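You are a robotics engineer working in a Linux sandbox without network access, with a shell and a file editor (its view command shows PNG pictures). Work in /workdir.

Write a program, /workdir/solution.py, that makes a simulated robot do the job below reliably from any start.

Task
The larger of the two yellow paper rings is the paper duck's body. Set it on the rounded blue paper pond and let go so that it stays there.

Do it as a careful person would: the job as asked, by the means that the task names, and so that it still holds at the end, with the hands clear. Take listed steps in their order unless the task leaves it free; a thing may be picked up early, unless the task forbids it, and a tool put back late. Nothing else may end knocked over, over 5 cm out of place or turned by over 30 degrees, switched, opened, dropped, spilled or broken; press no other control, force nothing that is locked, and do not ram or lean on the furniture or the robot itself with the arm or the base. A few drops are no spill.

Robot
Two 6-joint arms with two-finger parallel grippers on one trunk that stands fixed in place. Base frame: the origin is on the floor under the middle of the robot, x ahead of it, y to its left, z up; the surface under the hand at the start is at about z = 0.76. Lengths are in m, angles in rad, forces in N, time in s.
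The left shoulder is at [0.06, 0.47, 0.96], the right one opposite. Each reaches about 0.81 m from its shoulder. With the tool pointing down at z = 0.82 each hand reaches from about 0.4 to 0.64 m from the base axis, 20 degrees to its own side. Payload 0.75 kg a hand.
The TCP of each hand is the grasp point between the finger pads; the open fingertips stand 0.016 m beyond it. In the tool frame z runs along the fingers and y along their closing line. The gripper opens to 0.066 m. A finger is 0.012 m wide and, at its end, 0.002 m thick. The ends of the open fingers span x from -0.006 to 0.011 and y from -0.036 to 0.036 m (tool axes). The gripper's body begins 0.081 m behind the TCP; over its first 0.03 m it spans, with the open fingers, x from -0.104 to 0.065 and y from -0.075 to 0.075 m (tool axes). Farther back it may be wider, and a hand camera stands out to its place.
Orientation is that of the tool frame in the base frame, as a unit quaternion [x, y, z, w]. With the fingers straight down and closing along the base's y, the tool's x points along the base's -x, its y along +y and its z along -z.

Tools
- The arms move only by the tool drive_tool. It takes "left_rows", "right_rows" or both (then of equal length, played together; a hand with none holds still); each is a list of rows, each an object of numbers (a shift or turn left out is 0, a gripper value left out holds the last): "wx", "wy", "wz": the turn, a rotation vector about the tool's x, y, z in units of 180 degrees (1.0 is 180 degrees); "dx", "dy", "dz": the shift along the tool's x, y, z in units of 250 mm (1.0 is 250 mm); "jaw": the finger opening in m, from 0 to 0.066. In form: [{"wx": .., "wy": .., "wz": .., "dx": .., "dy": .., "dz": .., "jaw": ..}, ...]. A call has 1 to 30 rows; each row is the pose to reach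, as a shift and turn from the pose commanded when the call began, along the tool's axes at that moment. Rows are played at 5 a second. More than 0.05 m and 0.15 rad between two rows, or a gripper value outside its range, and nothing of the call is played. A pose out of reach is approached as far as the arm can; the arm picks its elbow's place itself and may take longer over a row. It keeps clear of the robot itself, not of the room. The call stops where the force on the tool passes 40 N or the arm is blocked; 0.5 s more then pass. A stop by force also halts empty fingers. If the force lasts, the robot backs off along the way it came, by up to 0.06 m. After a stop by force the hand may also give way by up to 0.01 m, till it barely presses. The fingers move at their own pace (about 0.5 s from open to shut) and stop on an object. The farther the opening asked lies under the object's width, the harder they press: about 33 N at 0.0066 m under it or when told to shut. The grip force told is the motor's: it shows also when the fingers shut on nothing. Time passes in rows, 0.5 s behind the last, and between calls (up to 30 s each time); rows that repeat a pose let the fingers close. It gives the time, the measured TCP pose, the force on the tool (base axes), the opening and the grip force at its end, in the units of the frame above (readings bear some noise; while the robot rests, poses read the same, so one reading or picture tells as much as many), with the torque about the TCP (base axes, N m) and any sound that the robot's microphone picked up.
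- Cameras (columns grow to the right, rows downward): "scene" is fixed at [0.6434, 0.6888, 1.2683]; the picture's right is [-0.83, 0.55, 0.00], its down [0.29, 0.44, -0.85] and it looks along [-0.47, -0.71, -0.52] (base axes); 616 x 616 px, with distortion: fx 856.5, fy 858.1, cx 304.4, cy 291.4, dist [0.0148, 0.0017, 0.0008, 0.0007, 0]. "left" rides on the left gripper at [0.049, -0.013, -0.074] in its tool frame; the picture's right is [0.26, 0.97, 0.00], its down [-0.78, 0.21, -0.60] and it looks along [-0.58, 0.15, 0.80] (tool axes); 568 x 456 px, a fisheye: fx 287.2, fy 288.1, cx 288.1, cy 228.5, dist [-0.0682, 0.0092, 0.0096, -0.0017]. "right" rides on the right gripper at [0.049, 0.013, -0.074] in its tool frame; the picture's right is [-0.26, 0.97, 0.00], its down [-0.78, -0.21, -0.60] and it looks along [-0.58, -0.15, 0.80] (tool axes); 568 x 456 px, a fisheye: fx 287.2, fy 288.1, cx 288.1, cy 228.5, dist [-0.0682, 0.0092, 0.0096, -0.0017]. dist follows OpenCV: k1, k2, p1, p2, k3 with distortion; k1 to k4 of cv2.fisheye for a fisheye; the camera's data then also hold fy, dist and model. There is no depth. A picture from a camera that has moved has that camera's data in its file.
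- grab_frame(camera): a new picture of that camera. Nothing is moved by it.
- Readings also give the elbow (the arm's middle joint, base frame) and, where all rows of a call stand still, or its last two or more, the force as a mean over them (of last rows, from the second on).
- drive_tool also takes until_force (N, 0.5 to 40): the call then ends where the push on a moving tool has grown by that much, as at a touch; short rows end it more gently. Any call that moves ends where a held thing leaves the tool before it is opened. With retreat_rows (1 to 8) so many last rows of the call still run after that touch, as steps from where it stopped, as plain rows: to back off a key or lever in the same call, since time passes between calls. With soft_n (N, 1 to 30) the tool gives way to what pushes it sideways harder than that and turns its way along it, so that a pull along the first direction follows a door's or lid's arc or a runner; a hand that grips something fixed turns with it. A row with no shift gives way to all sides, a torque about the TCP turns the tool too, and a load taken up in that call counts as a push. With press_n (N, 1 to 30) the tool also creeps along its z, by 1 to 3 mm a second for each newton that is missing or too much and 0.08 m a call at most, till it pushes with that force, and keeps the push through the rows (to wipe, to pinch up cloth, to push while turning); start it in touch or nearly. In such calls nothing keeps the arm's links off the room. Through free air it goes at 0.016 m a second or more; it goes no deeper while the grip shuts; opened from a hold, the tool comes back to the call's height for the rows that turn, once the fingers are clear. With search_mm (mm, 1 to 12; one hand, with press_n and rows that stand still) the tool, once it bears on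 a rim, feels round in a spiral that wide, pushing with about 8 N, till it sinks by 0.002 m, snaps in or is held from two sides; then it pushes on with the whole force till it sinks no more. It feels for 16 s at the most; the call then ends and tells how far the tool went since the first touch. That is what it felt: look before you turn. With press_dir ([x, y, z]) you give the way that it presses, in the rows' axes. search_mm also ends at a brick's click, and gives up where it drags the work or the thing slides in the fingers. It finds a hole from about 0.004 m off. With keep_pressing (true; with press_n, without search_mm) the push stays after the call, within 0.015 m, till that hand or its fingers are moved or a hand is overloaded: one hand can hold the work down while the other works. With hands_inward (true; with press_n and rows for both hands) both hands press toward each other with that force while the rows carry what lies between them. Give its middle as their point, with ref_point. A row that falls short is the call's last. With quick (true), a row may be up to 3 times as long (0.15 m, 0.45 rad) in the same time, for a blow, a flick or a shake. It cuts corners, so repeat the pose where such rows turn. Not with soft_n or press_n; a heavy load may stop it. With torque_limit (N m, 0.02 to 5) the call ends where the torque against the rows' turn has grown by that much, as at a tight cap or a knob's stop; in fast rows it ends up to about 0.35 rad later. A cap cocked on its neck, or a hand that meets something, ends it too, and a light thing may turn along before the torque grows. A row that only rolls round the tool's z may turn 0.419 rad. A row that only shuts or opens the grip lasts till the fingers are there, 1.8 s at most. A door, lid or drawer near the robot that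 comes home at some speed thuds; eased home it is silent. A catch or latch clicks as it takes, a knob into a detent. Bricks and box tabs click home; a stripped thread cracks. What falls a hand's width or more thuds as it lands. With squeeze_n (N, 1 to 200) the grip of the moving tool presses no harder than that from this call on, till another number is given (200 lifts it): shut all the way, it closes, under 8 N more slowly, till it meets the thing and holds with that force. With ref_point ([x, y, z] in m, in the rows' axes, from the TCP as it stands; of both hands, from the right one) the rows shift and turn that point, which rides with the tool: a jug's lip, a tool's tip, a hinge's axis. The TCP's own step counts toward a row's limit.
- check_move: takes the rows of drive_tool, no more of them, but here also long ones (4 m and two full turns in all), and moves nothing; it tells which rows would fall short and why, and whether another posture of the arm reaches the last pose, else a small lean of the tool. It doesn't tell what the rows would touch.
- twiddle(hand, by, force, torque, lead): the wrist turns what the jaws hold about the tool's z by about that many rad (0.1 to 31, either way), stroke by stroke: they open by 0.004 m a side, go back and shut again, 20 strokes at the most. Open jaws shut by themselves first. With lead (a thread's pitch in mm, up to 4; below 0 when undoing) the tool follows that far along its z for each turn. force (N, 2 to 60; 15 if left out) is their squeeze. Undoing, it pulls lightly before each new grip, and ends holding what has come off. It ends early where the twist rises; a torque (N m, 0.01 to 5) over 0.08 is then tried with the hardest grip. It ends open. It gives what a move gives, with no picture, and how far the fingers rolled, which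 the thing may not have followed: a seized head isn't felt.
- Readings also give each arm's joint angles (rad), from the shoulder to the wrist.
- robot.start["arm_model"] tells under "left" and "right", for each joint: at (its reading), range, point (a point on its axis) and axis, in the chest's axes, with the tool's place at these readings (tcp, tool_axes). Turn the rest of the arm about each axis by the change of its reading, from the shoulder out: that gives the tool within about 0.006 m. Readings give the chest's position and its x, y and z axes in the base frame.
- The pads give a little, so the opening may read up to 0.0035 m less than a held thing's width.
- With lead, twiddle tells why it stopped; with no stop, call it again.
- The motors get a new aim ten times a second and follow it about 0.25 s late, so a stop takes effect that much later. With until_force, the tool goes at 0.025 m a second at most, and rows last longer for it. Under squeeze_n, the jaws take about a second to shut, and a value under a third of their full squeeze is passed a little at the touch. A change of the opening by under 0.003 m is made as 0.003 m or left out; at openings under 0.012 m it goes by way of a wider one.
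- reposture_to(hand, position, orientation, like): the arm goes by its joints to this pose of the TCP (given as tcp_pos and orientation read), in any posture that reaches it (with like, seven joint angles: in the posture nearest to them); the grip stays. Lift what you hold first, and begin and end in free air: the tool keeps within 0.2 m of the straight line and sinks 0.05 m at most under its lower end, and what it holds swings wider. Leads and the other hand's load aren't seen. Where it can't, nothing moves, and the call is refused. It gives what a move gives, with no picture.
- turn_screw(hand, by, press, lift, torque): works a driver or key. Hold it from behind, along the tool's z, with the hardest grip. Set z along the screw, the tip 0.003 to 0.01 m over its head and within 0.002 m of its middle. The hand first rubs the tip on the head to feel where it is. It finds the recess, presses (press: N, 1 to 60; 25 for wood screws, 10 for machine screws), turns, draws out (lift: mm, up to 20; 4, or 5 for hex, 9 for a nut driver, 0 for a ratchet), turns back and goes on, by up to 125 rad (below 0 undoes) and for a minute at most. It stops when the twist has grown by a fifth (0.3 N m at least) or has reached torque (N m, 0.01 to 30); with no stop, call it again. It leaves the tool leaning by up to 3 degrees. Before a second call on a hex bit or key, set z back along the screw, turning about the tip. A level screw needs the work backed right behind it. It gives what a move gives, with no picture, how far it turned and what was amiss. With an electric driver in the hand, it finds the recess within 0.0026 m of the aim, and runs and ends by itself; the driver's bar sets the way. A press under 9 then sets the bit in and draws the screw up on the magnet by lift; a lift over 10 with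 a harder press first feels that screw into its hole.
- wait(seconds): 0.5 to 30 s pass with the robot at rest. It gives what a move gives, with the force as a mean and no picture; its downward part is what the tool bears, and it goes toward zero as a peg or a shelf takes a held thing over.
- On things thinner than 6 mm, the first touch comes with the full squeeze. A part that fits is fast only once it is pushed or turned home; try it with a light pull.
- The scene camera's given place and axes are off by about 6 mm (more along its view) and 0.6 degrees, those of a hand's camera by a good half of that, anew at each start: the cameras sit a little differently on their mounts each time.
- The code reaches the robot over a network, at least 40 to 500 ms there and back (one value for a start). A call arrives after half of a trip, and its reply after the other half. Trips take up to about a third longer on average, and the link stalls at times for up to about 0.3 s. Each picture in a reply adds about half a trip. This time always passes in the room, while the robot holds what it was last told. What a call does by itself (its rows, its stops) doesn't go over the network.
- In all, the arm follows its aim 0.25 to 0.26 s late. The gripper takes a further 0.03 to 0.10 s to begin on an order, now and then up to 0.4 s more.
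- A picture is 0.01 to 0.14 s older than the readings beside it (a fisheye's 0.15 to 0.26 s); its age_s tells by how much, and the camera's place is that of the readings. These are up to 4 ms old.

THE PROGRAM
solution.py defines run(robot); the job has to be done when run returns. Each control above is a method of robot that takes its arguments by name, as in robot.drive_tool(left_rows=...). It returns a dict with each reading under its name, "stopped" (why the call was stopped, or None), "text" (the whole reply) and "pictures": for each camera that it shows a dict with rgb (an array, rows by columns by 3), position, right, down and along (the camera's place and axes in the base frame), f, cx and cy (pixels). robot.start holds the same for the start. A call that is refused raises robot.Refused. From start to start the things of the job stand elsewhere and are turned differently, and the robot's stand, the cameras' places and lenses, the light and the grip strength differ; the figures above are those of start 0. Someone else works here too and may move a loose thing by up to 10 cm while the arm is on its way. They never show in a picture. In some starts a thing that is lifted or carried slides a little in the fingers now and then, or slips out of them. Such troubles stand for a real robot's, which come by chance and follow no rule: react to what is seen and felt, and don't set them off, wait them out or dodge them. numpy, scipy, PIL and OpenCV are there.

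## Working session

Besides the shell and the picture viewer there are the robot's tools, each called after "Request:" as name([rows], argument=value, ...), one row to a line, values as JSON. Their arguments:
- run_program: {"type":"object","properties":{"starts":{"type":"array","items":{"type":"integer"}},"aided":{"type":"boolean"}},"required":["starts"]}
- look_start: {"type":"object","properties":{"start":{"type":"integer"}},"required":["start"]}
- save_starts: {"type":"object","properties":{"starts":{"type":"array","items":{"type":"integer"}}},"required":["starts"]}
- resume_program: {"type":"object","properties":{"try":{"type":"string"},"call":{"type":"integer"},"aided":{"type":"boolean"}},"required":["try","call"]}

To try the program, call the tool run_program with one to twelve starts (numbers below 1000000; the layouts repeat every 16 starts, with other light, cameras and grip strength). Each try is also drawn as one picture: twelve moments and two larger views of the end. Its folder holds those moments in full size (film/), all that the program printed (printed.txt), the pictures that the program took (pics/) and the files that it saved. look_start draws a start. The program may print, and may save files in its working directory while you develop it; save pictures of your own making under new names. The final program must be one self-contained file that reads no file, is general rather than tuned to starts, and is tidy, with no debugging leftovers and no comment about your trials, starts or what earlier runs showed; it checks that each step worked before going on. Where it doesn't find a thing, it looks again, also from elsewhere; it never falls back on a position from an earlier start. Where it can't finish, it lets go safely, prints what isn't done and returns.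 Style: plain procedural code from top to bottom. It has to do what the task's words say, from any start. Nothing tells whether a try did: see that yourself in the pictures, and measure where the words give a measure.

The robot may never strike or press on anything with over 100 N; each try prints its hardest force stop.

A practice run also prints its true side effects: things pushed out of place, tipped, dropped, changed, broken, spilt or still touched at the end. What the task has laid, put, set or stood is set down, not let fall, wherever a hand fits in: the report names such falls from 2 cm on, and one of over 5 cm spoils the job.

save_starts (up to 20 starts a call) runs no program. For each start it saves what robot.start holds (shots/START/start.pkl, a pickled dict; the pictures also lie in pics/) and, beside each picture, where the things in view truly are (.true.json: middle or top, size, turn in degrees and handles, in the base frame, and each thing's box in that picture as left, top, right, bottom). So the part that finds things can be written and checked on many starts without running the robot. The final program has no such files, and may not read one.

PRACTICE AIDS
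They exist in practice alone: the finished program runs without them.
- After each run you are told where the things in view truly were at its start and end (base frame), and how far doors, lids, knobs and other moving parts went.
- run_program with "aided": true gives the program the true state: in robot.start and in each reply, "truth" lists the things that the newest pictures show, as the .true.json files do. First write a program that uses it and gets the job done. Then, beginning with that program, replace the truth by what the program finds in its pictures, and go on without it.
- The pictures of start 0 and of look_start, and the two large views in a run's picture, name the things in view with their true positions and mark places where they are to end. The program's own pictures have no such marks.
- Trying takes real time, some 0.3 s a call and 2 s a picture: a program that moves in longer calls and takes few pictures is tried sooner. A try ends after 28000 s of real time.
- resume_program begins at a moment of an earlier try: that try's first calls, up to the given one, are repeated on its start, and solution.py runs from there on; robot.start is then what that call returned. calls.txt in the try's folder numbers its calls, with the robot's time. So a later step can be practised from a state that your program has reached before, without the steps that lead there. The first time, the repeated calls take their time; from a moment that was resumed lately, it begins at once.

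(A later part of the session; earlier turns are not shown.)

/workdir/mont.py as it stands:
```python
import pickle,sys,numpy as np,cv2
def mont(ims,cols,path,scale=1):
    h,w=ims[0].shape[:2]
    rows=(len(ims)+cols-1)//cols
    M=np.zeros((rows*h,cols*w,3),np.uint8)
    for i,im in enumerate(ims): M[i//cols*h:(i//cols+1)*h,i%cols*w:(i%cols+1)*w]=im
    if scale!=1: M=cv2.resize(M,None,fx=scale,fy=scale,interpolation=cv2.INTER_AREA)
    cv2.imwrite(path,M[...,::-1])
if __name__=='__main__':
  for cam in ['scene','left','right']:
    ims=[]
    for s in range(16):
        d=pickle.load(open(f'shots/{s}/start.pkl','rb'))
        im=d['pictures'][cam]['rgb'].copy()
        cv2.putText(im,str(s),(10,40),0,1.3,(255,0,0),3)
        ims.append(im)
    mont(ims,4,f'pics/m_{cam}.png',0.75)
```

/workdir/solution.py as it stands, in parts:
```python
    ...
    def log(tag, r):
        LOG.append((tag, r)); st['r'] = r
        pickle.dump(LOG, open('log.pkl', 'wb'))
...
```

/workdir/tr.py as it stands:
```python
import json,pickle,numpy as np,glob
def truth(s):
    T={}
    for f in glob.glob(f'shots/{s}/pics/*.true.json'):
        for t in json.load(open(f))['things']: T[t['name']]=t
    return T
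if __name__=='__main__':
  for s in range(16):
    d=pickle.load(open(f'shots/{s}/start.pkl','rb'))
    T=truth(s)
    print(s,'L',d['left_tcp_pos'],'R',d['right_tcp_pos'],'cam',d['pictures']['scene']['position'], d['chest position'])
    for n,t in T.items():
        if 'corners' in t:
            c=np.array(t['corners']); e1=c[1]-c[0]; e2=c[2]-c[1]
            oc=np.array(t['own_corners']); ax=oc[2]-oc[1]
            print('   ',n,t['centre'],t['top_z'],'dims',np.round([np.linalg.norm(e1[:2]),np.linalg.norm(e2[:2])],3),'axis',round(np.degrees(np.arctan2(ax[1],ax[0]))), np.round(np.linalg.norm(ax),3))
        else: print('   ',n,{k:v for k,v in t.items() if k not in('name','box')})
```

```bash
cd /workdir; ls -R runs/002_start0 | head -80; cut -c1-260 runs/002_start0/printed.txt | head -60; cat runs/002_start0/calls.txt | cut -c1-150 | head -10
```

```text
runs/002_start0:
calls.txt
film
film.png
log.pkl
pics
printed.txt
solution.py

runs/002_start0/film:
00_0s.png
01_7s.png
02_8s.png
03_12s.png
04_15s.png
05_17s.png
06_20s.png
07_22s.png
08_27s.png
09_33s.png
10_36s.png
11_37s.png

runs/002_start0/pics:
000_left.json
000_left.png
000_right.json
000_right.png
000_scene.json
000_scene.png
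004_left.json
004_left.png
005_scene.json
005_scene.png
007_left.json
007_left.png
008_scene.json
008_scene.png
010_left.json
010_left.png
011_scene.json
011_scene.png
013_left.json
013_left.png
014_scene.json
014_scene.png
016_left.json
016_left.png
017_scene.json
017_scene.png
019_left.json
019_left.png
020_scene.json
020_scene.png
022_left.json
022_left.png
023_scene.json
023_scene.png
025_left.json
025_left.png
026_scene.json
026_scene.png
028_left.json
028_left.png
029_scene.json
029_scene.png
031_left.json
031_left.png
032_scene.json
032_scene.png
034_left.json
034_left.png
035_scene.json
035_scene.png
park right t 3.5 cmd [ 0.33 -0.3   0.98] err [ 2.   2.  -3.8] rot [ 0.6  0.8 -0.1] w 0.0659 0.0 F [12.4, 8.6, 0.4] None []
clock: 3.5
left_tcp_pos: [0.3844, 0.4313, 0.9306]
left_orientation: [0.001, 1.0, 0.002, -0.006]
left_ft_force: [2.6, 0.0, 1.6]
left_ft_torque: [0.03, 0.27, 0.01]
left_width: 0.0659
left_grasp_force: 0.1
left_joint angles: [0.12, -0.003, 0.0, 2.021, -0.002, 1.136, 0.119]
left_elbow: [0.118, 0.4631, 1.2599]
right_tcp_pos: [0.332, -0.298, 0.9762]
right_orientation: [0.001, 1.0, 0.005, -0.007]
right_ft_force: [12.4, 8.6, 0.4]
right_ft_torque: [0.02, -0.14, -0.03]
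right_width: 0.0659
right_grasp_force: 0.0
right_joint angles: [0.553, -0.077, 0.0, 1.944, 0.017, 1.281, 0.55]
right_elbow: [0.091, -0.4509, 1.2641]
right joints allow a turn about the tool's z of: [2.443, -3.491]
chest position: [0.0001, 0.0, 0.9601]
chest axes: [[1.0, 0.0, 0.0], [0.0, 1.0, 0.0], [0.0, 0.0, 1.0]]
over left t 7.2 cmd [0.363 0.11  0.93 ] err [-0.2  1.8 -0.4] rot [ 0.4 -0.4  0.4] w 0.0659 0.0 F [-10.6, 13.9, -2.2] None []
    {'name': 'large paper ring', 'centre': [0.363, 0.07, 0.786], 'corners': [[0.395, 0.095, 0.788], [0.336, 0.102, 0.79], [0.33, 0.046, 0.79], [0.388, 0.039, 0.788]], 'top_z': 0.818, 'own_corners': [[0.368, 0.041, 0.762], [0.355, 0.043, 0.76], [0.361, 0.099, 0
h88 left t 9.5 cmd [0.363 0.07  0.88 ] err [0.4 3.5 0.9] rot [ 0.7 -0.1  0.1] w 0.0659 0.0 F [-10.1, 14.1, 1.2] None []
    {'name': 'large paper ring', 'centre': [0.363, 0.07, 0.786], 'corners': [[0.395, 0.095, 0.788], [0.336, 0.102, 0.79], [0.33, 0.046, 0.79], [0.388, 0.039, 0.788]], 'top_z': 0.818, 'own_corners': [[0.368, 0.041, 0.762], [0.355, 0.043, 0.76], [0.361, 0.099, 0
h85 left t 11.6 cmd [0.363 0.07  0.85 ] err [ 3.  -0.2  4.6] rot [ 0.1 -0.5  0.1] w 0.0659 0.0 F [0.2, -0.2, 4.7] None []
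    {'name': 'large paper ring', 'centre': [0.363, 0.07, 0.786], 'corners': [[0.395, 0.095, 0.788], [0.336, 0.102, 0.79], [0.33, 0.046, 0.79], [0.388, 0.039, 0.788]], 'top_z': 0.818, 'own_corners': [[0.368, 0.041, 0.762], [0.355, 0.043, 0.76], [0.361, 0.099, 0
[0. 0. 0.]
h825 left t 13.9 cmd [0.363 0.07  0.825] err [2.5 0.3 4.6] rot [ 0.1 -0.6  0.1] w 0.0659 0.1 F [2.1, -2.0, 5.9] None []
    {'name': 'large paper ring', 'centre': [0.363, 0.07, 0.786], 'corners': [[0.395, 0.095, 0.788], [0.336, 0.102, 0.79], [0.33, 0.046, 0.79], [0.388, 0.039, 0.788]], 'top_z': 0.818, 'own_corners': [[0.368, 0.041, 0.762], [0.355, 0.043, 0.76], [0.361, 0.099, 0
h793 left t 16.4 cmd [0.363 0.07  0.793] err [2.4 0.1 4.2] rot [ 0.1 -0.5 -0. ] w 0.0659 0.1 F [1.1, -2.1, 4.2] None []
    {'name': 'large paper ring', 'centre': [0.363, 0.07, 0.786], 'corners': [[0.395, 0.095, 0.788], [0.337, 0.102, 0.79], [0.33, 0.046, 0.79], [0.388, 0.039, 0.788]], 'top_z': 0.818, 'own_corners': [[0.368, 0.041, 0.762], [0.355, 0.043, 0.76], [0.361, 0.099, 0
shut left t 19.0 cmd [0.363 0.07  0.793] err [2.4 0.8 3.7] rot [ 0.3 -0.5 -0. ] w 0.0482 0.2 F [-0.2, 1.1, 4.7] None []
    {'name': 'large paper ring', 'centre': [0.363, 0.071, 0.788], 'corners': [[0.391, 0.096, 0.789], [0.341, 0.102, 0.792], [0.337, 0.045, 0.786], [0.384, 0.04, 0.79]], 'top_z': 0.825, 'own_corners': [[0.369, 0.041, 0.762], [0.355, 0.043, 0.76], [0.361, 0.099,
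lift left t 21.5 cmd [0.363 0.07  0.828] err [ -2.7   7.5 -21.8] rot [ 2.5  1.2 -0. ] w 0.048 0.1 F [0.5, 0.0, -8.8] None []
    {'name': 'large paper ring', 'centre': [0.359, 0.077, 0.798], 'corners': [[0.386, 0.103, 0.799], [0.337, 0.108, 0.804], [0.332, 0.052, 0.804], [0.378, 0.047, 0.8]], 'top_z': 0.835, 'own_corners': [[0.363, 0.048, 0.77], [0.35, 0.05, 0.768], [0.356, 0.106, 0
carry left t 26.2 cmd [0.375 0.27  0.828] err [-1.3  0.9 -9. ] rot [ 1.3  1.  -0. ] w 0.048 0.0 F [12.7, -9.0, -5.9] None []
    {'name': 'large paper ring', 'centre': [0.373, 0.273, 0.812], 'corners': [[0.4, 0.298, 0.813], [0.351, 0.304, 0.817], [0.346, 0.248, 0.817], [0.393, 0.242, 0.813]], 'top_z': 0.849, 'own_corners': [[0.378, 0.244, 0.784], [0.364, 0.245, 0.781], [0.371, 0.301
lower left t 28.9 cmd [0.375 0.27  0.793] err [ 3.6 -0.5  5.1] rot [-0.  -0.8 -0. ] w 0.048 0.2 F [2.0, -1.9, 6.5] None []
    {'name': 'large paper ring', 'centre': [0.378, 0.272, 0.791], 'corners': [[0.405, 0.297, 0.792], [0.356, 0.302, 0.794], [0.351, 0.246, 0.796], [0.398, 0.241, 0.794]], 'top_z': 0.828, 'own_corners': [[0.384, 0.242, 0.763], [0.37, 0.243, 0.761], [0.377, 0.29
open left t 31.9 cmd [0.375 0.27  0.793] err [ 3.3 -0.3  4.7] rot [-0.  -0.8 -0. ] w 0.0659 0.1 F [0.7, -0.5, 0.8] None []
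    {'name': 'large paper ring', 'centre': [0.376, 0.271, 0.786], 'corners': [[0.408, 0.296, 0.788], [0.35, 0.302, 0.79], [0.344, 0.246, 0.79], [0.402, 0.239, 0.788]], 'top_z': 0.818, 'own_corners': [[0.382, 0.241, 0.762], [0.368, 0.243, 0.76], [0.374, 0.299, 
up left t 35.7 cmd [0.375 0.27  0.893] err [ -2.8   4.1 -11.5] rot [1.3 1.2 0.2] w 0.0659 0.1 F [1.7, 0.1, -9.2] None []
    {'name': 'large paper ring', 'centre': [0.376, 0.271, 0.786], 'corners': [[0.408, 0.296, 0.788], [0.35, 0.302, 0.79], [0.344, 0.246, 0.79], [0.402, 0.239, 0.788]], 'top_z': 0.818, 'own_corners': [[0.382, 0.242, 0.762], [0.368, 0.243, 0.76], [0.374, 0.299, 
1 3.5 s drive_tool
2 7.2 s drive_tool
3 7.5 s grab_frame
4 7.8 s grab_frame
5 9.5 s drive_tool
6 9.7 s grab_frame
7 10.0 s grab_frame
8 11.6 s drive_tool
9 11.8 s grab_frame
10 12.2 s grab_frame
```

View /workdir/runs/002_start0/film.png

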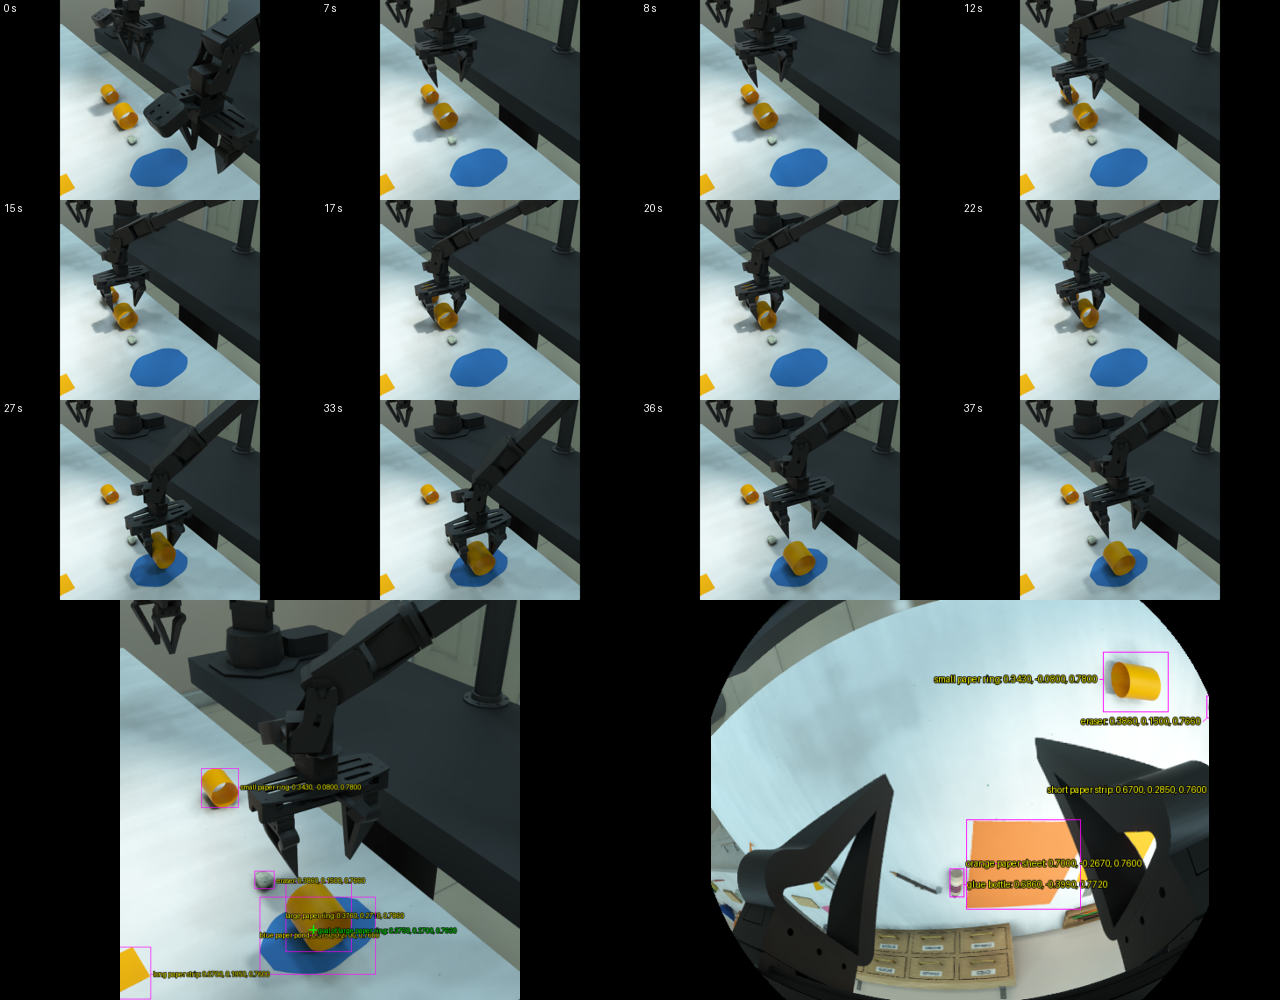

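```bash
cd /workdir; python3 -c "
import pickle,cv2,numpy as np
from mont import mont
L=pickle.load(open('runs/002_start0/log.pkl','rb'))
ims=[]
for tag,r in L:
    if 'left' in r['pictures']:
        im=r['pictures']['left']['rgb'].copy(); cv2.putText(im,tag,(10,30),0,0.8,(255,0,0),2); ims.append(im)
mont(ims[:9],3,'pics/a.png')
print(L[2][1].keys()); print(L[2][1]['text']); print({k:v for k,v in L[2][1]['pictures']['left'].items() if k!='rgb'})
"
```

```text
dict_keys(['stopped', 'text', 'taken', 'truth', 'pictures'])
taken
{'position': array([0.3545, 0.1601, 1.0036]), 'right': array([0.9869, 0.1611, 0.0061]), 'down': array([ 0.1262, -0.7957,  0.5925]), 'along': array([ 0.1003, -0.584 , -0.8056]), 'f': 287.2, 'cx': 288.1, 'cy': 228.5, 'fy': 288.1, 'dist': array([-0.0682,  0.0092,  0.0096, -0.0017]), 'model': 'fisheye', 'age_s': 0.236}
```

View /workdir/pics/a.png

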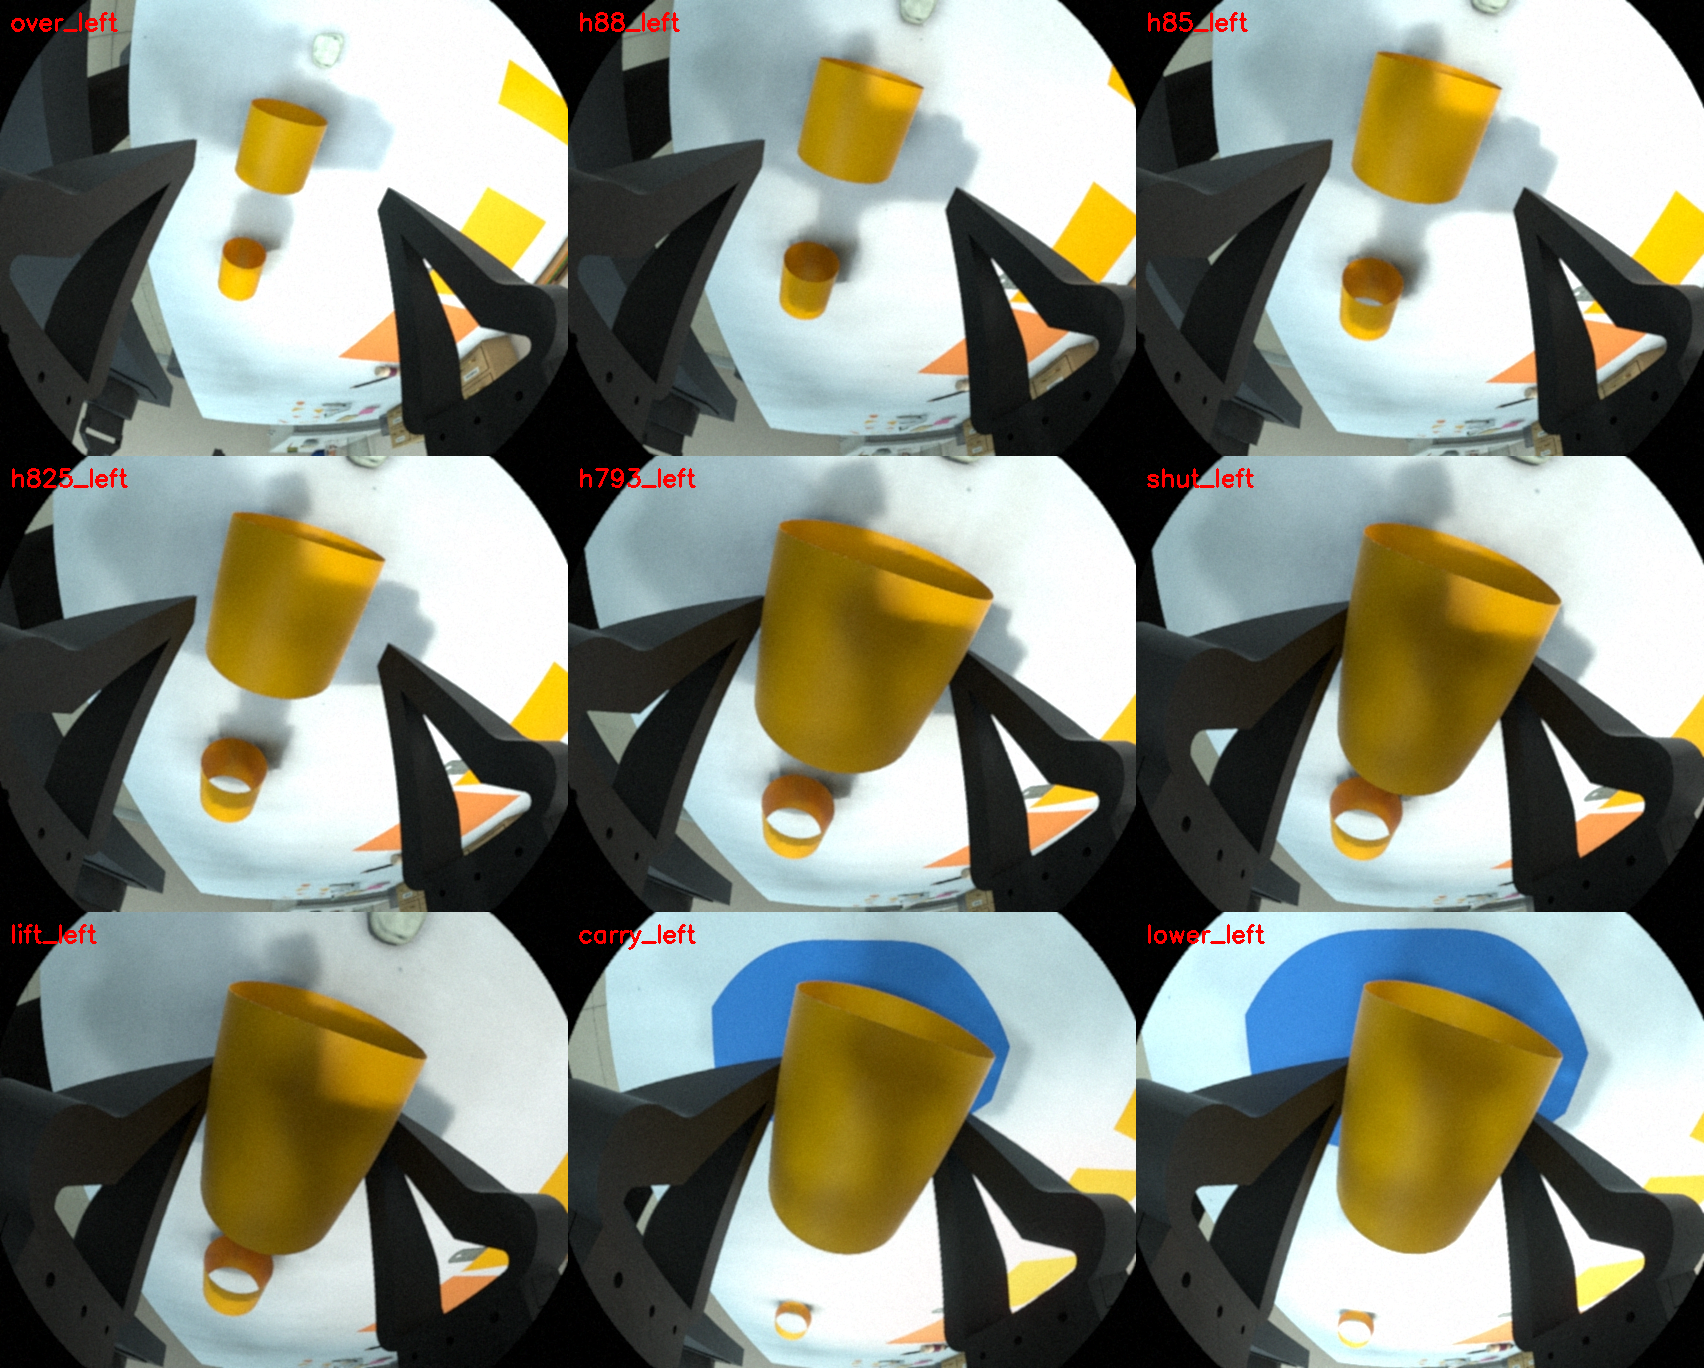

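Request:
save_starts(starts=[16,17,18,19,20,21,22,23,24,25,26,27,28,29,30,31,32,33,34,35])

```text
shots/16: start.pkl, pics/000_scene.true.json, pics/000_right.true.json, pics/000_left.true.json
shots/17: start.pkl, pics/000_scene.true.json, pics/000_right.true.json, pics/000_left.true.json
shots/18: start.pkl, pics/000_scene.true.json, pics/000_right.true.json, pics/000_left.true.json
shots/19: start.pkl, pics/000_scene.true.json, pics/000_right.true.json, pics/000_left.true.json
shots/20: start.pkl, pics/000_scene.true.json, pics/000_right.true.json, pics/000_left.true.json
shots/21: start.pkl, pics/000_scene.true.json, pics/000_right.true.json, pics/000_left.true.json
shots/22: start.pkl, pics/000_scene.true.json, pics/000_right.true.json, pics/000_left.true.json
shots/23: start.pkl, pics/000_scene.true.json, pics/000_right.true.json, pics/000_left.true.json
shots/24: start.pkl, pics/000_scene.true.json, pics/000_right.true.json, pics/000_left.true.json
shots/25: start.pkl, pics/000_scene.true.json, pics/000_right.true.json, pics/000_left.true.json
shots/26: start.pkl, pics/000_scene.true.json, pics/000_right.true.json, pics/000_left.true.json
shots/27: start.pkl, pics/000_scene.true.json, pics/000_right.true.json, pics/000_left.true.json
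shots/28: start.pkl, pics/000_scene.true.json, pics/000_right.true.json, pics/000_left.true.json
shots/29: start.pkl, pics/000_scene.true.json, pics/000_right.true.json, pics/000_left.true.json
shots/30: start.pkl, pics/000_scene.true.json, pics/000_right.true.json, pics/000_left.true.json
shots/31: start.pkl, pics/000_scene.true.json, pics/000_right.true.json, pics/000_left.true.json
shots/32: start.pkl, pics/000_scene.true.json, pics/000_right.true.json, pics/000_left.true.json
shots/33: start.pkl, pics/000_scene.true.json, pics/000_right.true.json, pics/000_left.true.json
shots/34: start.pkl, pics/000_scene.true.json, pics/000_right.true.json, pics/000_left.true.json
shots/35: start.pkl, pics/000_scene.true.json, pics/000_right.true.json, pics/000_left.true.json
```

Request:
save_starts(starts=[36,37,38,39,40,41,42,43,44,45,46,47,48,49,50,51,52,53,54,55])

```text
shots/36: start.pkl, pics/000_scene.true.json, pics/000_right.true.json, pics/000_left.true.json
shots/37: start.pkl, pics/000_scene.true.json, pics/000_right.true.json, pics/000_left.true.json
shots/38: start.pkl, pics/000_scene.true.json, pics/000_right.true.json, pics/000_left.true.json
shots/39: start.pkl, pics/000_scene.true.json, pics/000_right.true.json, pics/000_left.true.json
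shots/40: start.pkl, pics/000_scene.true.json, pics/000_right.true.json, pics/000_left.true.json
shots/41: start.pkl, pics/000_scene.true.json, pics/000_right.true.json, pics/000_left.true.json
shots/42: start.pkl, pics/000_scene.true.json, pics/000_right.true.json, pics/000_left.true.json
shots/43: start.pkl, pics/000_scene.true.json, pics/000_right.true.json, pics/000_left.true.json
shots/44: start.pkl, pics/000_scene.true.json, pics/000_right.true.json, pics/000_left.true.json
shots/45: start.pkl, pics/000_scene.true.json, pics/000_right.true.json, pics/000_left.true.json
shots/46: start.pkl, pics/000_scene.true.json, pics/000_right.true.json, pics/000_left.true.json
shots/47: start.pkl, pics/000_scene.true.json, pics/000_right.true.json, pics/000_left.true.json
shots/48: start.pkl, pics/000_scene.true.json, pics/000_right.true.json, pics/000_left.true.json
shots/49: start.pkl, pics/000_scene.true.json, pics/000_right.true.json, pics/000_left.true.json
shots/50: start.pkl, pics/000_scene.true.json, pics/000_right.true.json, pics/000_left.true.json
shots/51: start.pkl, pics/000_scene.true.json, pics/000_right.true.json, pics/000_left.true.json
shots/52: start.pkl, pics/000_scene.true.json, pics/000_right.true.json, pics/000_left.true.json
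shots/53: start.pkl, pics/000_scene.true.json, pics/000_right.true.json, pics/000_left.true.json
shots/54: start.pkl, pics/000_scene.true.json, pics/000_right.true.json, pics/000_left.true.json
shots/55: start.pkl, pics/000_scene.true.json, pics/000_right.true.json, pics/000_left.true.json
```

```bash
cd /workdir; cat > col.py <<'E'
import pickle,json,cv2,numpy as np
from tr import truth
from mont import mont
crops=[]
for s in range(56):
    d=pickle.load(open(f'shots/{s}/start.pkl','rb'))
    T=truth(s)
    out=f"{s:2d} {T['large paper ring']['centre']} {T['blue paper pond']['centre']} er {T.get('eraser',{}).get('centre')} "
    for cam in ['scene','right','left']:
        p=d['pictures'][cam]; im=p['rgb']
        hsv=cv2.cvtColor(im,cv2.COLOR_RGB2HSV)
        for t in json.load(open(f'shots/{s}/pics/000_{cam}.true.json'))['things']:
            if t['name']=='large paper ring' and 'box' in t and cam!='left':
                l,tp,r,b=np.maximum(t['box'],0)
                h=hsv[tp:b,l:r]; m=(h[...,1]>90)&(h[...,0]<45)&(h[...,2]>70)
                m=cv2.erode(m.astype(np.uint8),np.ones((5,5)))>0
                if m.sum()>50: out+=f"| {cam[0]} H{np.percentile(h[m][:,0],[1,99]).astype(int)} S{int(np.percentile(h[m][:,1],1))} V{int(np.percentile(h[m][:,2],1))}"
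            if t['name']=='blue paper pond' and 'box' in t and cam!='right':
                l,tp,r,b=np.maximum(t['box'],0)
                h=hsv[tp:b,l:r]; m=(h[...,1]>110)&(h[...,0]>90)&(h[...,2]>70)
                m=cv2.erode(m.astype(np.uint8),np.ones((5,5)))>0
                if m.sum()>50: out+=f"| P{cam[0]} H{np.percentile(h[m][:,0],[1,99]).astype(int)} S{int(np.percentile(h[m][:,1],1))}"
    print(out)
E
python3 col.py; python3 -c "
import pickle,numpy as np
from scipy.spatial.transform import Rotation as Rot
for s in range(0,56,4):
    d=pickle.load(open(f'shots/{s}/start.pkl','rb'));p=d['pictures']['left']
    R=Rot.from_quat(d['left_orientation']).inv()
    print(s,p['rgb'].shape,p['f'],p['cx'],p['cy'],np.round(R.apply(p['position']-d['left_tcp_pos']),4),np.round(R.apply(p['along']),3),p['model'],d['pictures']['scene']['rgb'].shape,d['pictures']['scene']['f'],d['pictures']['scene']['model'])
"
```

```text
 0 [0.363, 0.07, 0.786] [0.375, 0.27, 0.76] er [0.386, 0.15, 0.766] | s H[14 22] S170 V123| Ps H[105 106] S181| r H[20 29] S118 V169| Pl H[104 105] S182
 1 [0.363, 0.07, 0.786] [0.375, 0.27, 0.76] er [0.28, 0.002, 0.766] | s H[18 24] S189 V123| Ps H[104 105] S191| r H[20 30] S139 V132| Pl H[104 105] S187
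 2 [0.363, 0.07, 0.786] [0.375, 0.27, 0.76] er [0.349, 0.15, 0.766] | s H[16 23] S189 V143| Ps H[105 106] S175| r H[17 25] S157 V157| Pl H[104 105] S181
 3 [0.363, 0.12, 0.786] [0.375, 0.32, 0.76] er [0.43, 0.2, 0.766] | s H[16 23] S180 V159| Ps H[105 106] S175| r H[19 26] S149 V197| Pl H[104 105] S192
 4 [0.363, 0.12, 0.786] [0.375, 0.32, 0.76] er [0.28, 0.089, 0.766] | s H[16 22] S193 V148| Ps H[104 105] S177| r H[22 25] S175 V176| Pl H[104 104] S185
 5 [0.363, 0.07, 0.786] [0.375, 0.27, 0.76] er [0.28, 0.094, 0.766] | s H[16 23] S188 V154| Ps H[105 106] S178| r H[20 26] S146 V191| Pl H[104 105] S183
 6 [0.363, 0.07, 0.786] [0.375, 0.27, 0.76] er [0.28, 0.037, 0.766] | s H[17 24] S179 V154| Ps H[105 106] S177| r H[21 26] S151 V155| Pl H[105 106] S187
 7 [0.363, 0.07, 0.786] [0.375, 0.27, 0.76] er [0.431, 0.15, 0.766] | s H[17 23] S198 V122| Ps H[105 106] S184| r H[22 27] S145 V178| Pl H[104 105] S178
 8 [0.363, 0.07, 0.786] [0.375, 0.27, 0.76] er [0.28, 0.106, 0.766] | s H[21 24] S114 V184| Ps H[104 106] S182| r H[24 26] S155 V182| Pl H[104 105] S182
 9 [0.363, 0.07, 0.786] [0.375, 0.27, 0.76] er [0.344, 0.15, 0.766] | s H[17 24] S187 V125| Ps H[105 106] S188| r H[20 30] S135 V212| Pl H[103 105] S182
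10 [0.363, 0.07, 0.786] [0.375, 0.27, 0.76] er [0.423, 0.15, 0.766] | s H[19 24] S125 V139| Ps H[104 106] S185| r H[24 28] S132 V196| Pl H[103 104] S181
11 [0.363, 0.07, 0.786] [0.375, 0.27, 0.76] er [0.28, 0.122, 0.766] | s H[17 23] S193 V125| Ps H[105 106] S178| r H[18 26] S154 V126| Pl H[105 105] S183
12 [0.363, 0.07, 0.786] [0.375, 0.27, 0.76] er [0.28, 0.12, 0.766] | s H[18 25] S182 V141| Ps H[104 105] S181| r H[21 28] S131 V181| Pl H[101 104] S175
13 [0.363, 0.07, 0.786] [0.375, 0.27, 0.76] er [0.388, 0.15, 0.766] | s H[18 24] S181 V136| Ps H[104 105] S183| r H[19 30] S98 V231| Pl H[103 104] S176
14 [0.363, 0.02, 0.786] [0.375, 0.22, 0.76] er [0.234, 0.1, 0.766] | s H[16 23] S182 V137| Ps H[105 105] S182| r H[17 26] S135 V155| Pl H[104 105] S178
15 [0.363, 0.02, 0.786] [0.375, 0.22, 0.76] er [0.415, 0.1, 0.766] | s H[20 23] S192 V140| Ps H[105 106] S189| r H[21 25] S158 V182| Pl H[104 106] S183
16 [0.363, 0.07, 0.786] [0.375, 0.27, 0.76] er [0.386, 0.15, 0.766] | s H[21 23] S199 V180| Ps H[105 105] S187| r H[21 26] S162 V201| Pl H[104 105] S184
17 [0.363, 0.07, 0.786] [0.375, 0.27, 0.76] er [0.28, 0.002, 0.766] | s H[18 23] S173 V128| Ps H[105 106] S188| r H[18 27] S147 V132| Pl H[104 105] S185
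18 [0.363, 0.07, 0.786] [0.375, 0.27, 0.76] er [0.349, 0.15, 0.766] | s H[16 24] S175 V128| Ps H[105 105] S190| r H[18 26] S138 V158| Pl H[104 105] S180
19 [0.363, 0.12, 0.786] [0.375, 0.32, 0.76] er [0.43, 0.2, 0.766] | s H[14 22] S178 V156| Ps H[105 106] S176| r H[19 25] S173 V167| Pl H[105 105] S187
20 [0.363, 0.12, 0.786] [0.375, 0.32, 0.76] er [0.28, 0.089, 0.766] | s H[18 25] S171 V123| Ps H[105 106] S186| r H[18 28] S135 V148| Pl H[103 104] S182
21 [0.363, 0.07, 0.786] [0.375, 0.27, 0.76] er [0.28, 0.094, 0.766] | s H[19 25] S202 V132| Ps H[105 106] S196| r H[21 27] S131 V185| Pl H[104 105] S177
22 [0.363, 0.07, 0.786] [0.375, 0.27, 0.76] er [0.28, 0.037, 0.766] | s H[22 25] S174 V158| Ps H[105 105] S192| r H[25 30] S114 V199| Pl H[104 104] S186
23 [0.363, 0.07, 0.786] [0.375, 0.27, 0.76] er [0.431, 0.15, 0.766] | s H[17 23] S132 V147| Ps H[104 105] S186| r H[24 30] S95 V244| Pl H[104 105] S183
24 [0.363, 0.07, 0.786] [0.375, 0.27, 0.76] er [0.28, 0.106, 0.766] | s H[17 23] S183 V123| Ps H[105 106] S183| r H[21 27] S144 V195| Pl H[104 105] S183
25 [0.363, 0.07, 0.786] [0.375, 0.27, 0.76] er [0.344, 0.15, 0.766] | s H[18 24] S156 V141| Ps H[104 105] S186| r H[18 28] S157 V169| Pl H[103 104] S170
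26 [0.363, 0.07, 0.786] [0.375, 0.27, 0.76] er [0.423, 0.15, 0.766] | s H[20 24] S170 V192| Ps H[104 105] S184| r H[22 28] S168 V206| Pl H[104 105] S185
27 [0.363, 0.07, 0.786] [0.375, 0.27, 0.76] er [0.28, 0.122, 0.766] | s H[17 24] S186 V150| Ps H[105 105] S181| r H[19 26] S154 V119| Pl H[104 105] S183
28 [0.363, 0.07, 0.786] [0.375, 0.27, 0.76] er [0.28, 0.12, 0.766] | s H[17 24] S176 V147| Ps H[104 106] S183| r H[19 24] S166 V130| Pl H[104 105] S184
29 [0.363, 0.07, 0.786] [0.375, 0.27, 0.76] er [0.388, 0.15, 0.766] | s H[18 24] S185 V143| Ps H[105 105] S179| r H[21 25] S169 V146| Pl H[103 104] S185
30 [0.363, 0.02, 0.786] [0.375, 0.22, 0.76] er [0.234, 0.1, 0.766] | s H[17 23] S199 V135| Ps H[104 105] S181| r H[23 25] S163 V159| Pl H[104 105] S182
31 [0.363, 0.02, 0.786] [0.375, 0.22, 0.76] er [0.415, 0.1, 0.766] | s H[17 23] S175 V163| Ps H[105 106] S165| r H[17 25] S147 V167| Pl H[104 105] S185
32 [0.363, 0.07, 0.786] [0.375, 0.27, 0.76] er [0.386, 0.15, 0.766] | s H[18 24] S140 V167| Ps H[104 105] S173| r H[19 27] S138 V169| Pl H[104 105] S190
33 [0.363, 0.07, 0.786] [0.375, 0.27, 0.76] er [0.28, 0.002, 0.766] | s H[19 24] S192 V126| Ps H[105 106] S193| r H[25 30] S130 V213| Pl H[104 105] S188
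34 [0.363, 0.07, 0.786] [0.375, 0.27, 0.76] er [0.349, 0.15, 0.766] | s H[17 24] S176 V132| Ps H[105 106] S186| r H[22 26] S128 V209| Pl H[104 105] S183
35 [0.363, 0.12, 0.786] [0.375, 0.32, 0.76] er [0.43, 0.2, 0.766] | s H[18 24] S183 V140| Ps H[104 105] S190| r H[18 27] S134 V159| Pl H[104 105] S177
36 [0.363, 0.12, 0.786] [0.375, 0.32, 0.76] er [0.28, 0.089, 0.766] | s H[17 24] S178 V144| Ps H[104 106] S179| r H[21 24] S170 V142| Pl H[104 105] S188
37 [0.363, 0.07, 0.786] [0.375, 0.27, 0.76] er [0.28, 0.094, 0.766] | s H[17 24] S186 V116| Ps H[105 107] S188| r H[16 27] S129 V160| Pl H[105 106] S185
38 [0.363, 0.07, 0.786] [0.375, 0.27, 0.76] er [0.28, 0.037, 0.766] | s H[17 23] S189 V144| Ps H[104 105] S185| r H[21 28] S134 V209| Pl H[104 104] S181
39 [0.363, 0.07, 0.786] [0.375, 0.27, 0.76] er [0.431, 0.15, 0.766] | s H[18 23] S189 V130| Ps H[104 106] S188| r H[18 26] S130 V152| Pl H[103 105] S185
40 [0.363, 0.07, 0.786] [0.375, 0.27, 0.76] er [0.28, 0.106, 0.766] | s H[17 24] S175 V167| Ps H[104 106] S170| r H[21 25] S160 V170| Pl H[105 105] S184
41 [0.363, 0.07, 0.786] [0.375, 0.27, 0.76] er [0.344, 0.15, 0.766] | s H[17 23] S193 V127| Ps H[104 105] S180| r H[19 25] S173 V145| Pl H[104 104] S187
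42 [0.363, 0.07, 0.786] [0.375, 0.27, 0.76] er [0.423, 0.15, 0.766] | s H[17 23] S175 V160| Ps H[104 105] S175| r H[18 26] S142 V154| Pl H[103 104] S180
43 [0.363, 0.07, 0.786] [0.375, 0.27, 0.76] er [0.28, 0.122, 0.766] | s H[17 24] S206 V73| Ps H[105 108] S189| r H[18 29] S118 V185| Pl H[104 105] S179
44 [0.363, 0.07, 0.786] [0.375, 0.27, 0.76] er [0.28, 0.12, 0.766] | s H[17 23] S181 V166| Ps H[104 105] S182| r H[17 25] S146 V142| Pl H[104 105] S184
45 [0.363, 0.07, 0.786] [0.375, 0.27, 0.76] er [0.388, 0.15, 0.766] | s H[19 25] S179 V169| Ps H[105 106] S189| r H[19 28] S163 V162| Pl H[105 105] S191
46 [0.363, 0.02, 0.786] [0.375, 0.22, 0.76] er [0.234, 0.1, 0.766] | s H[14 22] S166 V151| Ps H[104 105] S177| r H[19 28] S139 V195| Pl H[103 105] S176
47 [0.363, 0.02, 0.786] [0.375, 0.22, 0.76] er [0.415, 0.1, 0.766] | s H[18 24] S161 V145| Ps H[104 106] S178| r H[18 26] S152 V136| Pl H[105 106] S188
48 [0.363, 0.07, 0.786] [0.375, 0.27, 0.76] er [0.386, 0.15, 0.766] | s H[18 23] S139 V139| Ps H[105 106] S175| r H[18 25] S151 V166| Pl H[104 105] S181
49 [0.363, 0.07, 0.786] [0.375, 0.27, 0.76] er [0.28, 0.002, 0.766] | s H[18 24] S178 V142| Ps H[104 105] S185| r H[18 23] S177 V144| Pl H[104 104] S187
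50 [0.363, 0.07, 0.786] [0.375, 0.27, 0.76] er [0.349, 0.15, 0.766] | s H[19 25] S185 V129| Ps H[105 105] S194| r H[24 28] S124 V186| Pl H[103 104] S175
51 [0.363, 0.12, 0.786] [0.375, 0.32, 0.76] er [0.43, 0.2, 0.766] | s H[18 24] S181 V141| Ps H[104 105] S185| Pl H[104 105] S184
52 [0.363, 0.12, 0.786] [0.375, 0.32, 0.76] er [0.28, 0.089, 0.766] | s H[18 25] S185 V117| Ps H[104 105] S183| r H[22 26] S172 V147| Pl H[103 105] S181
53 [0.363, 0.07, 0.786] [0.375, 0.27, 0.76] er [0.28, 0.094, 0.766] | s H[16 23] S171 V168| Ps H[104 105] S178| r H[21 28] S130 V202| Pl H[103 105] S182
54 [0.363, 0.07, 0.786] [0.375, 0.27, 0.76] er [0.28, 0.037, 0.766] | s H[17 24] S180 V127| Ps H[105 106] S184| r H[20 28] S124 V186| Pl H[103 105] S186
55 [0.363, 0.07, 0.786] [0.375, 0.27, 0.76] er [0.431, 0.15, 0.766] | s H[17 22] S198 V128| Ps H[105 105] S186| r H[19 26] S134 V190| Pl H[104 105] S187
0 (456, 568, 3) 287.2 288.1 228.5 [ 0.0483 -0.0137 -0.0735] [-0.576  0.152  0.803] fisheye (616, 616, 3) 856.5 radial
4 (456, 568, 3) 287.2 288.1 228.5 [ 0.0491 -0.0135 -0.0737] [-0.576  0.153  0.803] fisheye (616, 616, 3) 757.1 radial
8 (456, 568, 3) 287.2 288.1 228.5 [ 0.0489 -0.0121 -0.0737] [-0.577  0.152  0.802] fisheye (616, 616, 3) 781.3 radial
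12 (456, 568, 3) 287.2 288.1 228.5 [ 0.0495 -0.012  -0.0737] [-0.579  0.152  0.801] fisheye (616, 616, 3) 856.5 radial
16 (456, 568, 3) 287.2 288.1 228.5 [ 0.0487 -0.0134 -0.0737] [-0.578  0.153  0.802] fisheye (616, 616, 3) 633.9 radial
20 (456, 568, 3) 287.2 288.1 228.5 [ 0.0481 -0.0134 -0.0736] [-0.58   0.152  0.8  ] fisheye (616, 616, 3) 713.9 radial
24 (456, 568, 3) 287.2 288.1 228.5 [ 0.0467 -0.0123 -0.0703] [-0.574  0.152  0.804] fisheye (616, 616, 3) 856.5 radial
28 (456, 568, 3) 287.2 288.1 228.5 [ 0.048  -0.0135 -0.0737] [-0.577  0.153  0.802] fisheye (616, 616, 3) 856.5 radial
32 (456, 568, 3) 287.2 288.1 228.5 [ 0.0491 -0.0123 -0.0738] [-0.577  0.152  0.803] fisheye (616, 616, 3) 856.5 radial
36 (456, 568, 3) 287.2 288.1 228.5 [ 0.05   -0.0131 -0.0728] [-0.574  0.154  0.804] fisheye (616, 616, 3) 839.7 radial
40 (456, 568, 3) 287.2 288.1 228.5 [ 0.049  -0.0135 -0.074 ] [-0.577  0.152  0.803] fisheye (616, 616, 3) 826.8 radial
44 (456, 568, 3) 287.2 288.1 228.5 [ 0.0481 -0.0139 -0.0738] [-0.576  0.153  0.803] fisheye (616, 616, 3) 856.5 radial
48 (456, 568, 3) 287.2 288.1 228.5 [ 0.047  -0.0128 -0.0732] [-0.575  0.154  0.803] fisheye (616, 616, 3) 663.4 radial
52 (456, 568, 3) 287.2 288.1 228.5 [ 0.0495 -0.0131 -0.0737] [-0.577  0.152  0.802] fisheye (616, 616, 3) 816.8 radial
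```

```bash
cd /workdir; python3 -c "
import pickle,cv2,numpy as np
from mont import mont
L=pickle.load(open('runs/002_start0/log.pkl','rb'))
im=dict(L)['over_left']['pictures']['left']['rgb']
g=(255*(im/255.)**0.5).astype(np.uint8)
a=cv2.resize(g[110:230,120:240],None,fx=6,fy=6,interpolation=cv2.INTER_CUBIC)
b=cv2.resize(g[160:280,340:460],None,fx=6,fy=6,interpolation=cv2.INTER_CUBIC)
mont([a,b],2,'pics/a.png')
"
```

```text
(no output)
```

View /workdir/pics/a.png

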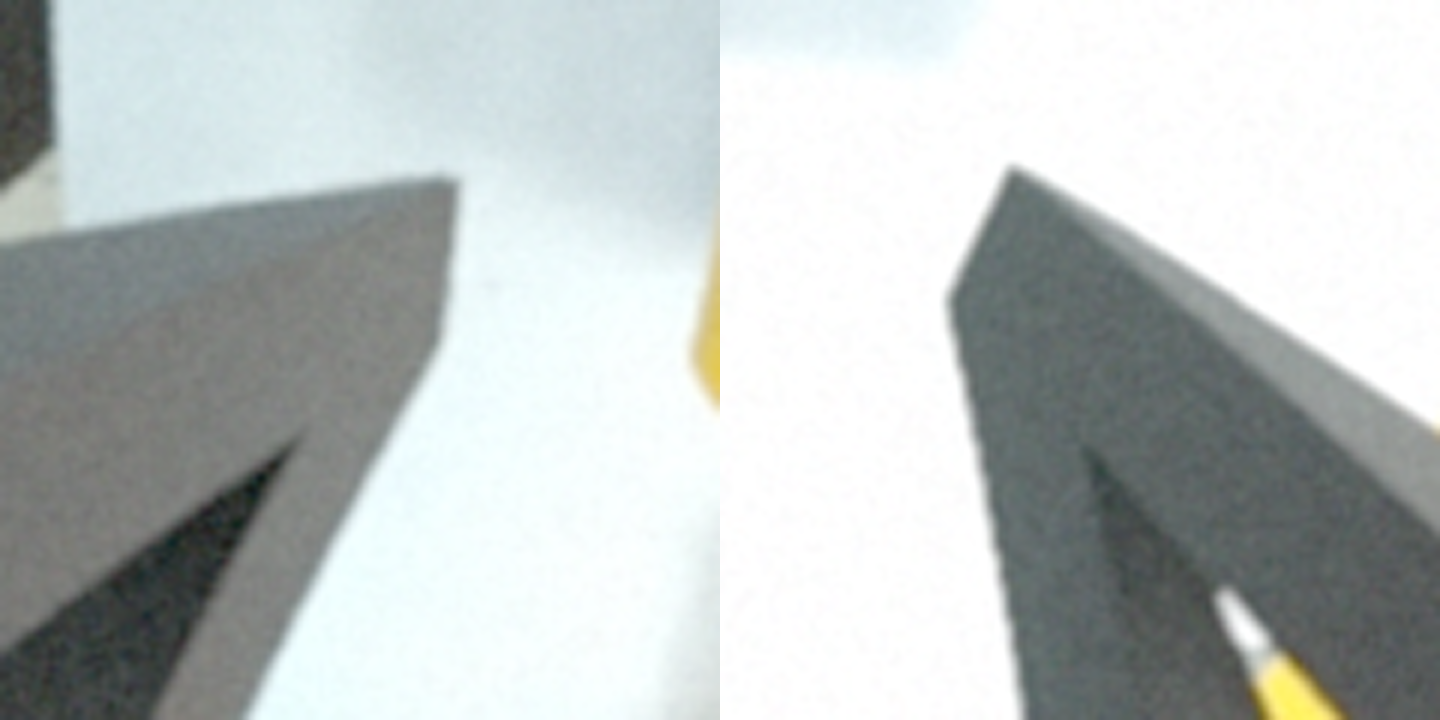

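```bash
cd /workdir; cat > geo.py <<'E'
import numpy as np, cv2
from scipy.spatial.transform import Rotation as Rot
def axes(pic): return np.array([pic['right'], pic['down'], pic['along']], float)
def K(pic): return np.array([[pic['f'],0,pic['cx']],[0,pic.get('fy',pic['f']),pic['cy']],[0,0,1.]])
def rays(pic, px):
    px=np.asarray(px,float).reshape(-1,1,2); D=np.asarray(pic['dist'],float)
    q=(cv2.fisheye.undistortPoints(px,K(pic),D) if pic['model']=='fisheye' else cv2.undistortPoints(px,K(pic),D)).reshape(-1,2)
    d=np.c_[q,np.ones(len(q))]@axes(pic)
    return d/np.linalg.norm(d,axis=1,keepdims=True)
def project(pic,P):
    q=(np.asarray(P,float).reshape(-1,3)-pic['position'])@axes(pic).T; D=np.asarray(pic['dist'],float); z=np.zeros(3)
    f=cv2.fisheye.projectPoints if pic['model']=='fisheye' else cv2.projectPoints
    return f(q.reshape(-1,1,3),z,z,K(pic),D)[0].reshape(-1,2)
E
cat > tips.py <<'E'
import pickle,numpy as np,cv2
from geo import *
from mont import mont
res=[];ims=[]
for hand in ('left','right'):
  res=[]
  for s in range(56):
    d=pickle.load(open(f'shots/{s}/start.pkl','rb'));p=d['pictures'][hand]
    R=Rot.from_quat(d[hand+'_orientation']); t=np.array(d[hand+'_tcp_pos'])
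    v=cv2.GaussianBlur(p['rgb'],(0,0),0.7).max(2)
    dark=cv2.morphologyEx((v<(75 if hand=='left' else 100)).astype(np.uint8),cv2.MORPH_OPEN,np.ones((2,2)))
    yy,xx=np.nonzero(dark[80:300,100:480]); px=np.c_[xx+100,yy+80]
    r=R.inv().apply(rays(p,px)); o=R.inv().apply(p['position']-t)
    P=o+r*((0.016-o[2])/r[:,2])[:,None]
    row=[]
    for sg in(-1,1):
        m=(np.abs(P[:,0])<0.025)&(np.abs(P[:,1]-sg*0.033)<0.02)
        k=np.argmax(P[m,0]-sg*P[m,1]); row+=list(P[m][k][:2]*1000)
    res.append(row)
  res=np.array(res); 
  print(hand,'median',np.median(res,0).round(1),'std',res.std(0).round(1))
  print('mid y',np.sort((res[:,1]+res[:,3])/2).round(1)); print('sep',np.sort(res[:,3]-res[:,1]).round(1)); print('dx',np.sort(res[:,2]-res[:,0]).round(1))
E
python3 tips.py
```

```text
left median [  7.3 -33.9   8.   32.1] std [2.8 2.4 6.3 8. ]
mid y [-11.7 -10.9 -10.5 -10.2 -10.2 -10.1  -9.3  -8.8  -7.8  -7.3  -7.1  -7.
  -3.9  -3.7  -3.4  -3.   -3.   -2.9  -2.9  -2.5  -2.4  -2.1  -2.   -1.8
  -1.7  -1.5  -1.5  -0.9  -0.9  -0.9  -0.8  -0.7  -0.7  -0.5  -0.3  -0.1
   0.1   0.3   0.8   1.    1.    1.1   1.2   1.4   1.6   1.7   1.7   2.1
   2.2   2.3   2.4   2.4   2.4   2.9   3.1   3.5]
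sep [41.7 44.7 44.7 46.7 47.1 47.9 48.4 49.6 52.2 53.  54.2 55.  55.3 59.7
 60.3 62.8 63.3 63.5 64.  64.1 64.4 64.8 64.8 64.9 65.5 65.5 65.9 66.2
 66.3 66.4 66.6 66.8 66.8 67.4 67.5 67.6 67.7 67.8 67.9 68.1 68.6 68.7
 68.8 68.9 68.9 69.2 69.3 69.5 69.6 69.7 70.5 70.5 70.7 71.4 72.6 75.9]
dx [-18.4 -15.  -12.6  -9.4  -9.3  -7.3  -3.   -0.7  -0.6  -0.3  -0.1  -0.1
  -0.1  -0.1  -0.   -0.    0.1   0.1   0.1   0.1   0.3   0.3   0.3   0.3
   0.4   0.4   0.4   0.5   0.5   0.5   0.5   0.5   0.5   0.6   0.6   0.6
   0.7   0.7   0.7   0.7   0.8   0.8   0.8   0.9   1.1   1.1   1.1   1.2
   4.3   5.3   5.6   6.5   8.8  10.3  14.2  16.5]
right median [  8.4 -32.8   8.1  33.8] std [3.8 3.4 2.6 2.3]
mid y [-4.5 -3.8 -3.2 -3.1 -3.  -2.9 -2.8 -2.6 -2.3 -2.1 -1.9 -1.6 -1.5 -1.3
 -0.8 -0.6 -0.6 -0.5 -0.4 -0.3 -0.2  0.1  0.1  0.3  0.4  0.8  1.   1.1
  1.2  1.2  1.3  1.4  1.4  1.5  1.5  1.6  1.7  1.8  1.8  1.9  2.   2.1
  2.2  2.4  2.5  2.8  2.8  3.   3.   3.2  3.3  3.3  3.7  4.3  4.4  5.5]
sep [54.4 60.3 61.1 61.9 62.9 63.3 63.5 63.8 64.3 64.4 64.7 64.8 64.9 65.3
 65.3 65.3 65.5 65.6 65.7 65.7 65.8 65.9 66.4 66.6 66.7 66.8 66.8 66.9
 67.1 67.4 67.5 67.7 68.  68.1 68.4 68.5 68.7 68.8 68.9 69.  69.1 69.6
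 70.  70.1 70.2 70.3 70.6 70.6 70.8 71.2 71.7 71.7 72.  73.7 74.4 75.9]
dx [-18.  -14.3  -6.1  -5.5  -3.3  -1.7  -0.9  -0.6  -0.5  -0.5  -0.3  -0.3
  -0.3  -0.3  -0.3  -0.1  -0.1  -0.    0.    0.    0.    0.    0.1   0.1
   0.1   0.1   0.2   0.2   0.2   0.2   0.2   0.2   0.2   0.2   0.3   0.3
   0.4   0.4   0.4   0.4   0.4   0.5   0.5   0.5   0.5   0.5   0.6   0.6
   0.7   0.7   0.7   0.8   0.8   0.8   1.    1.1]
```

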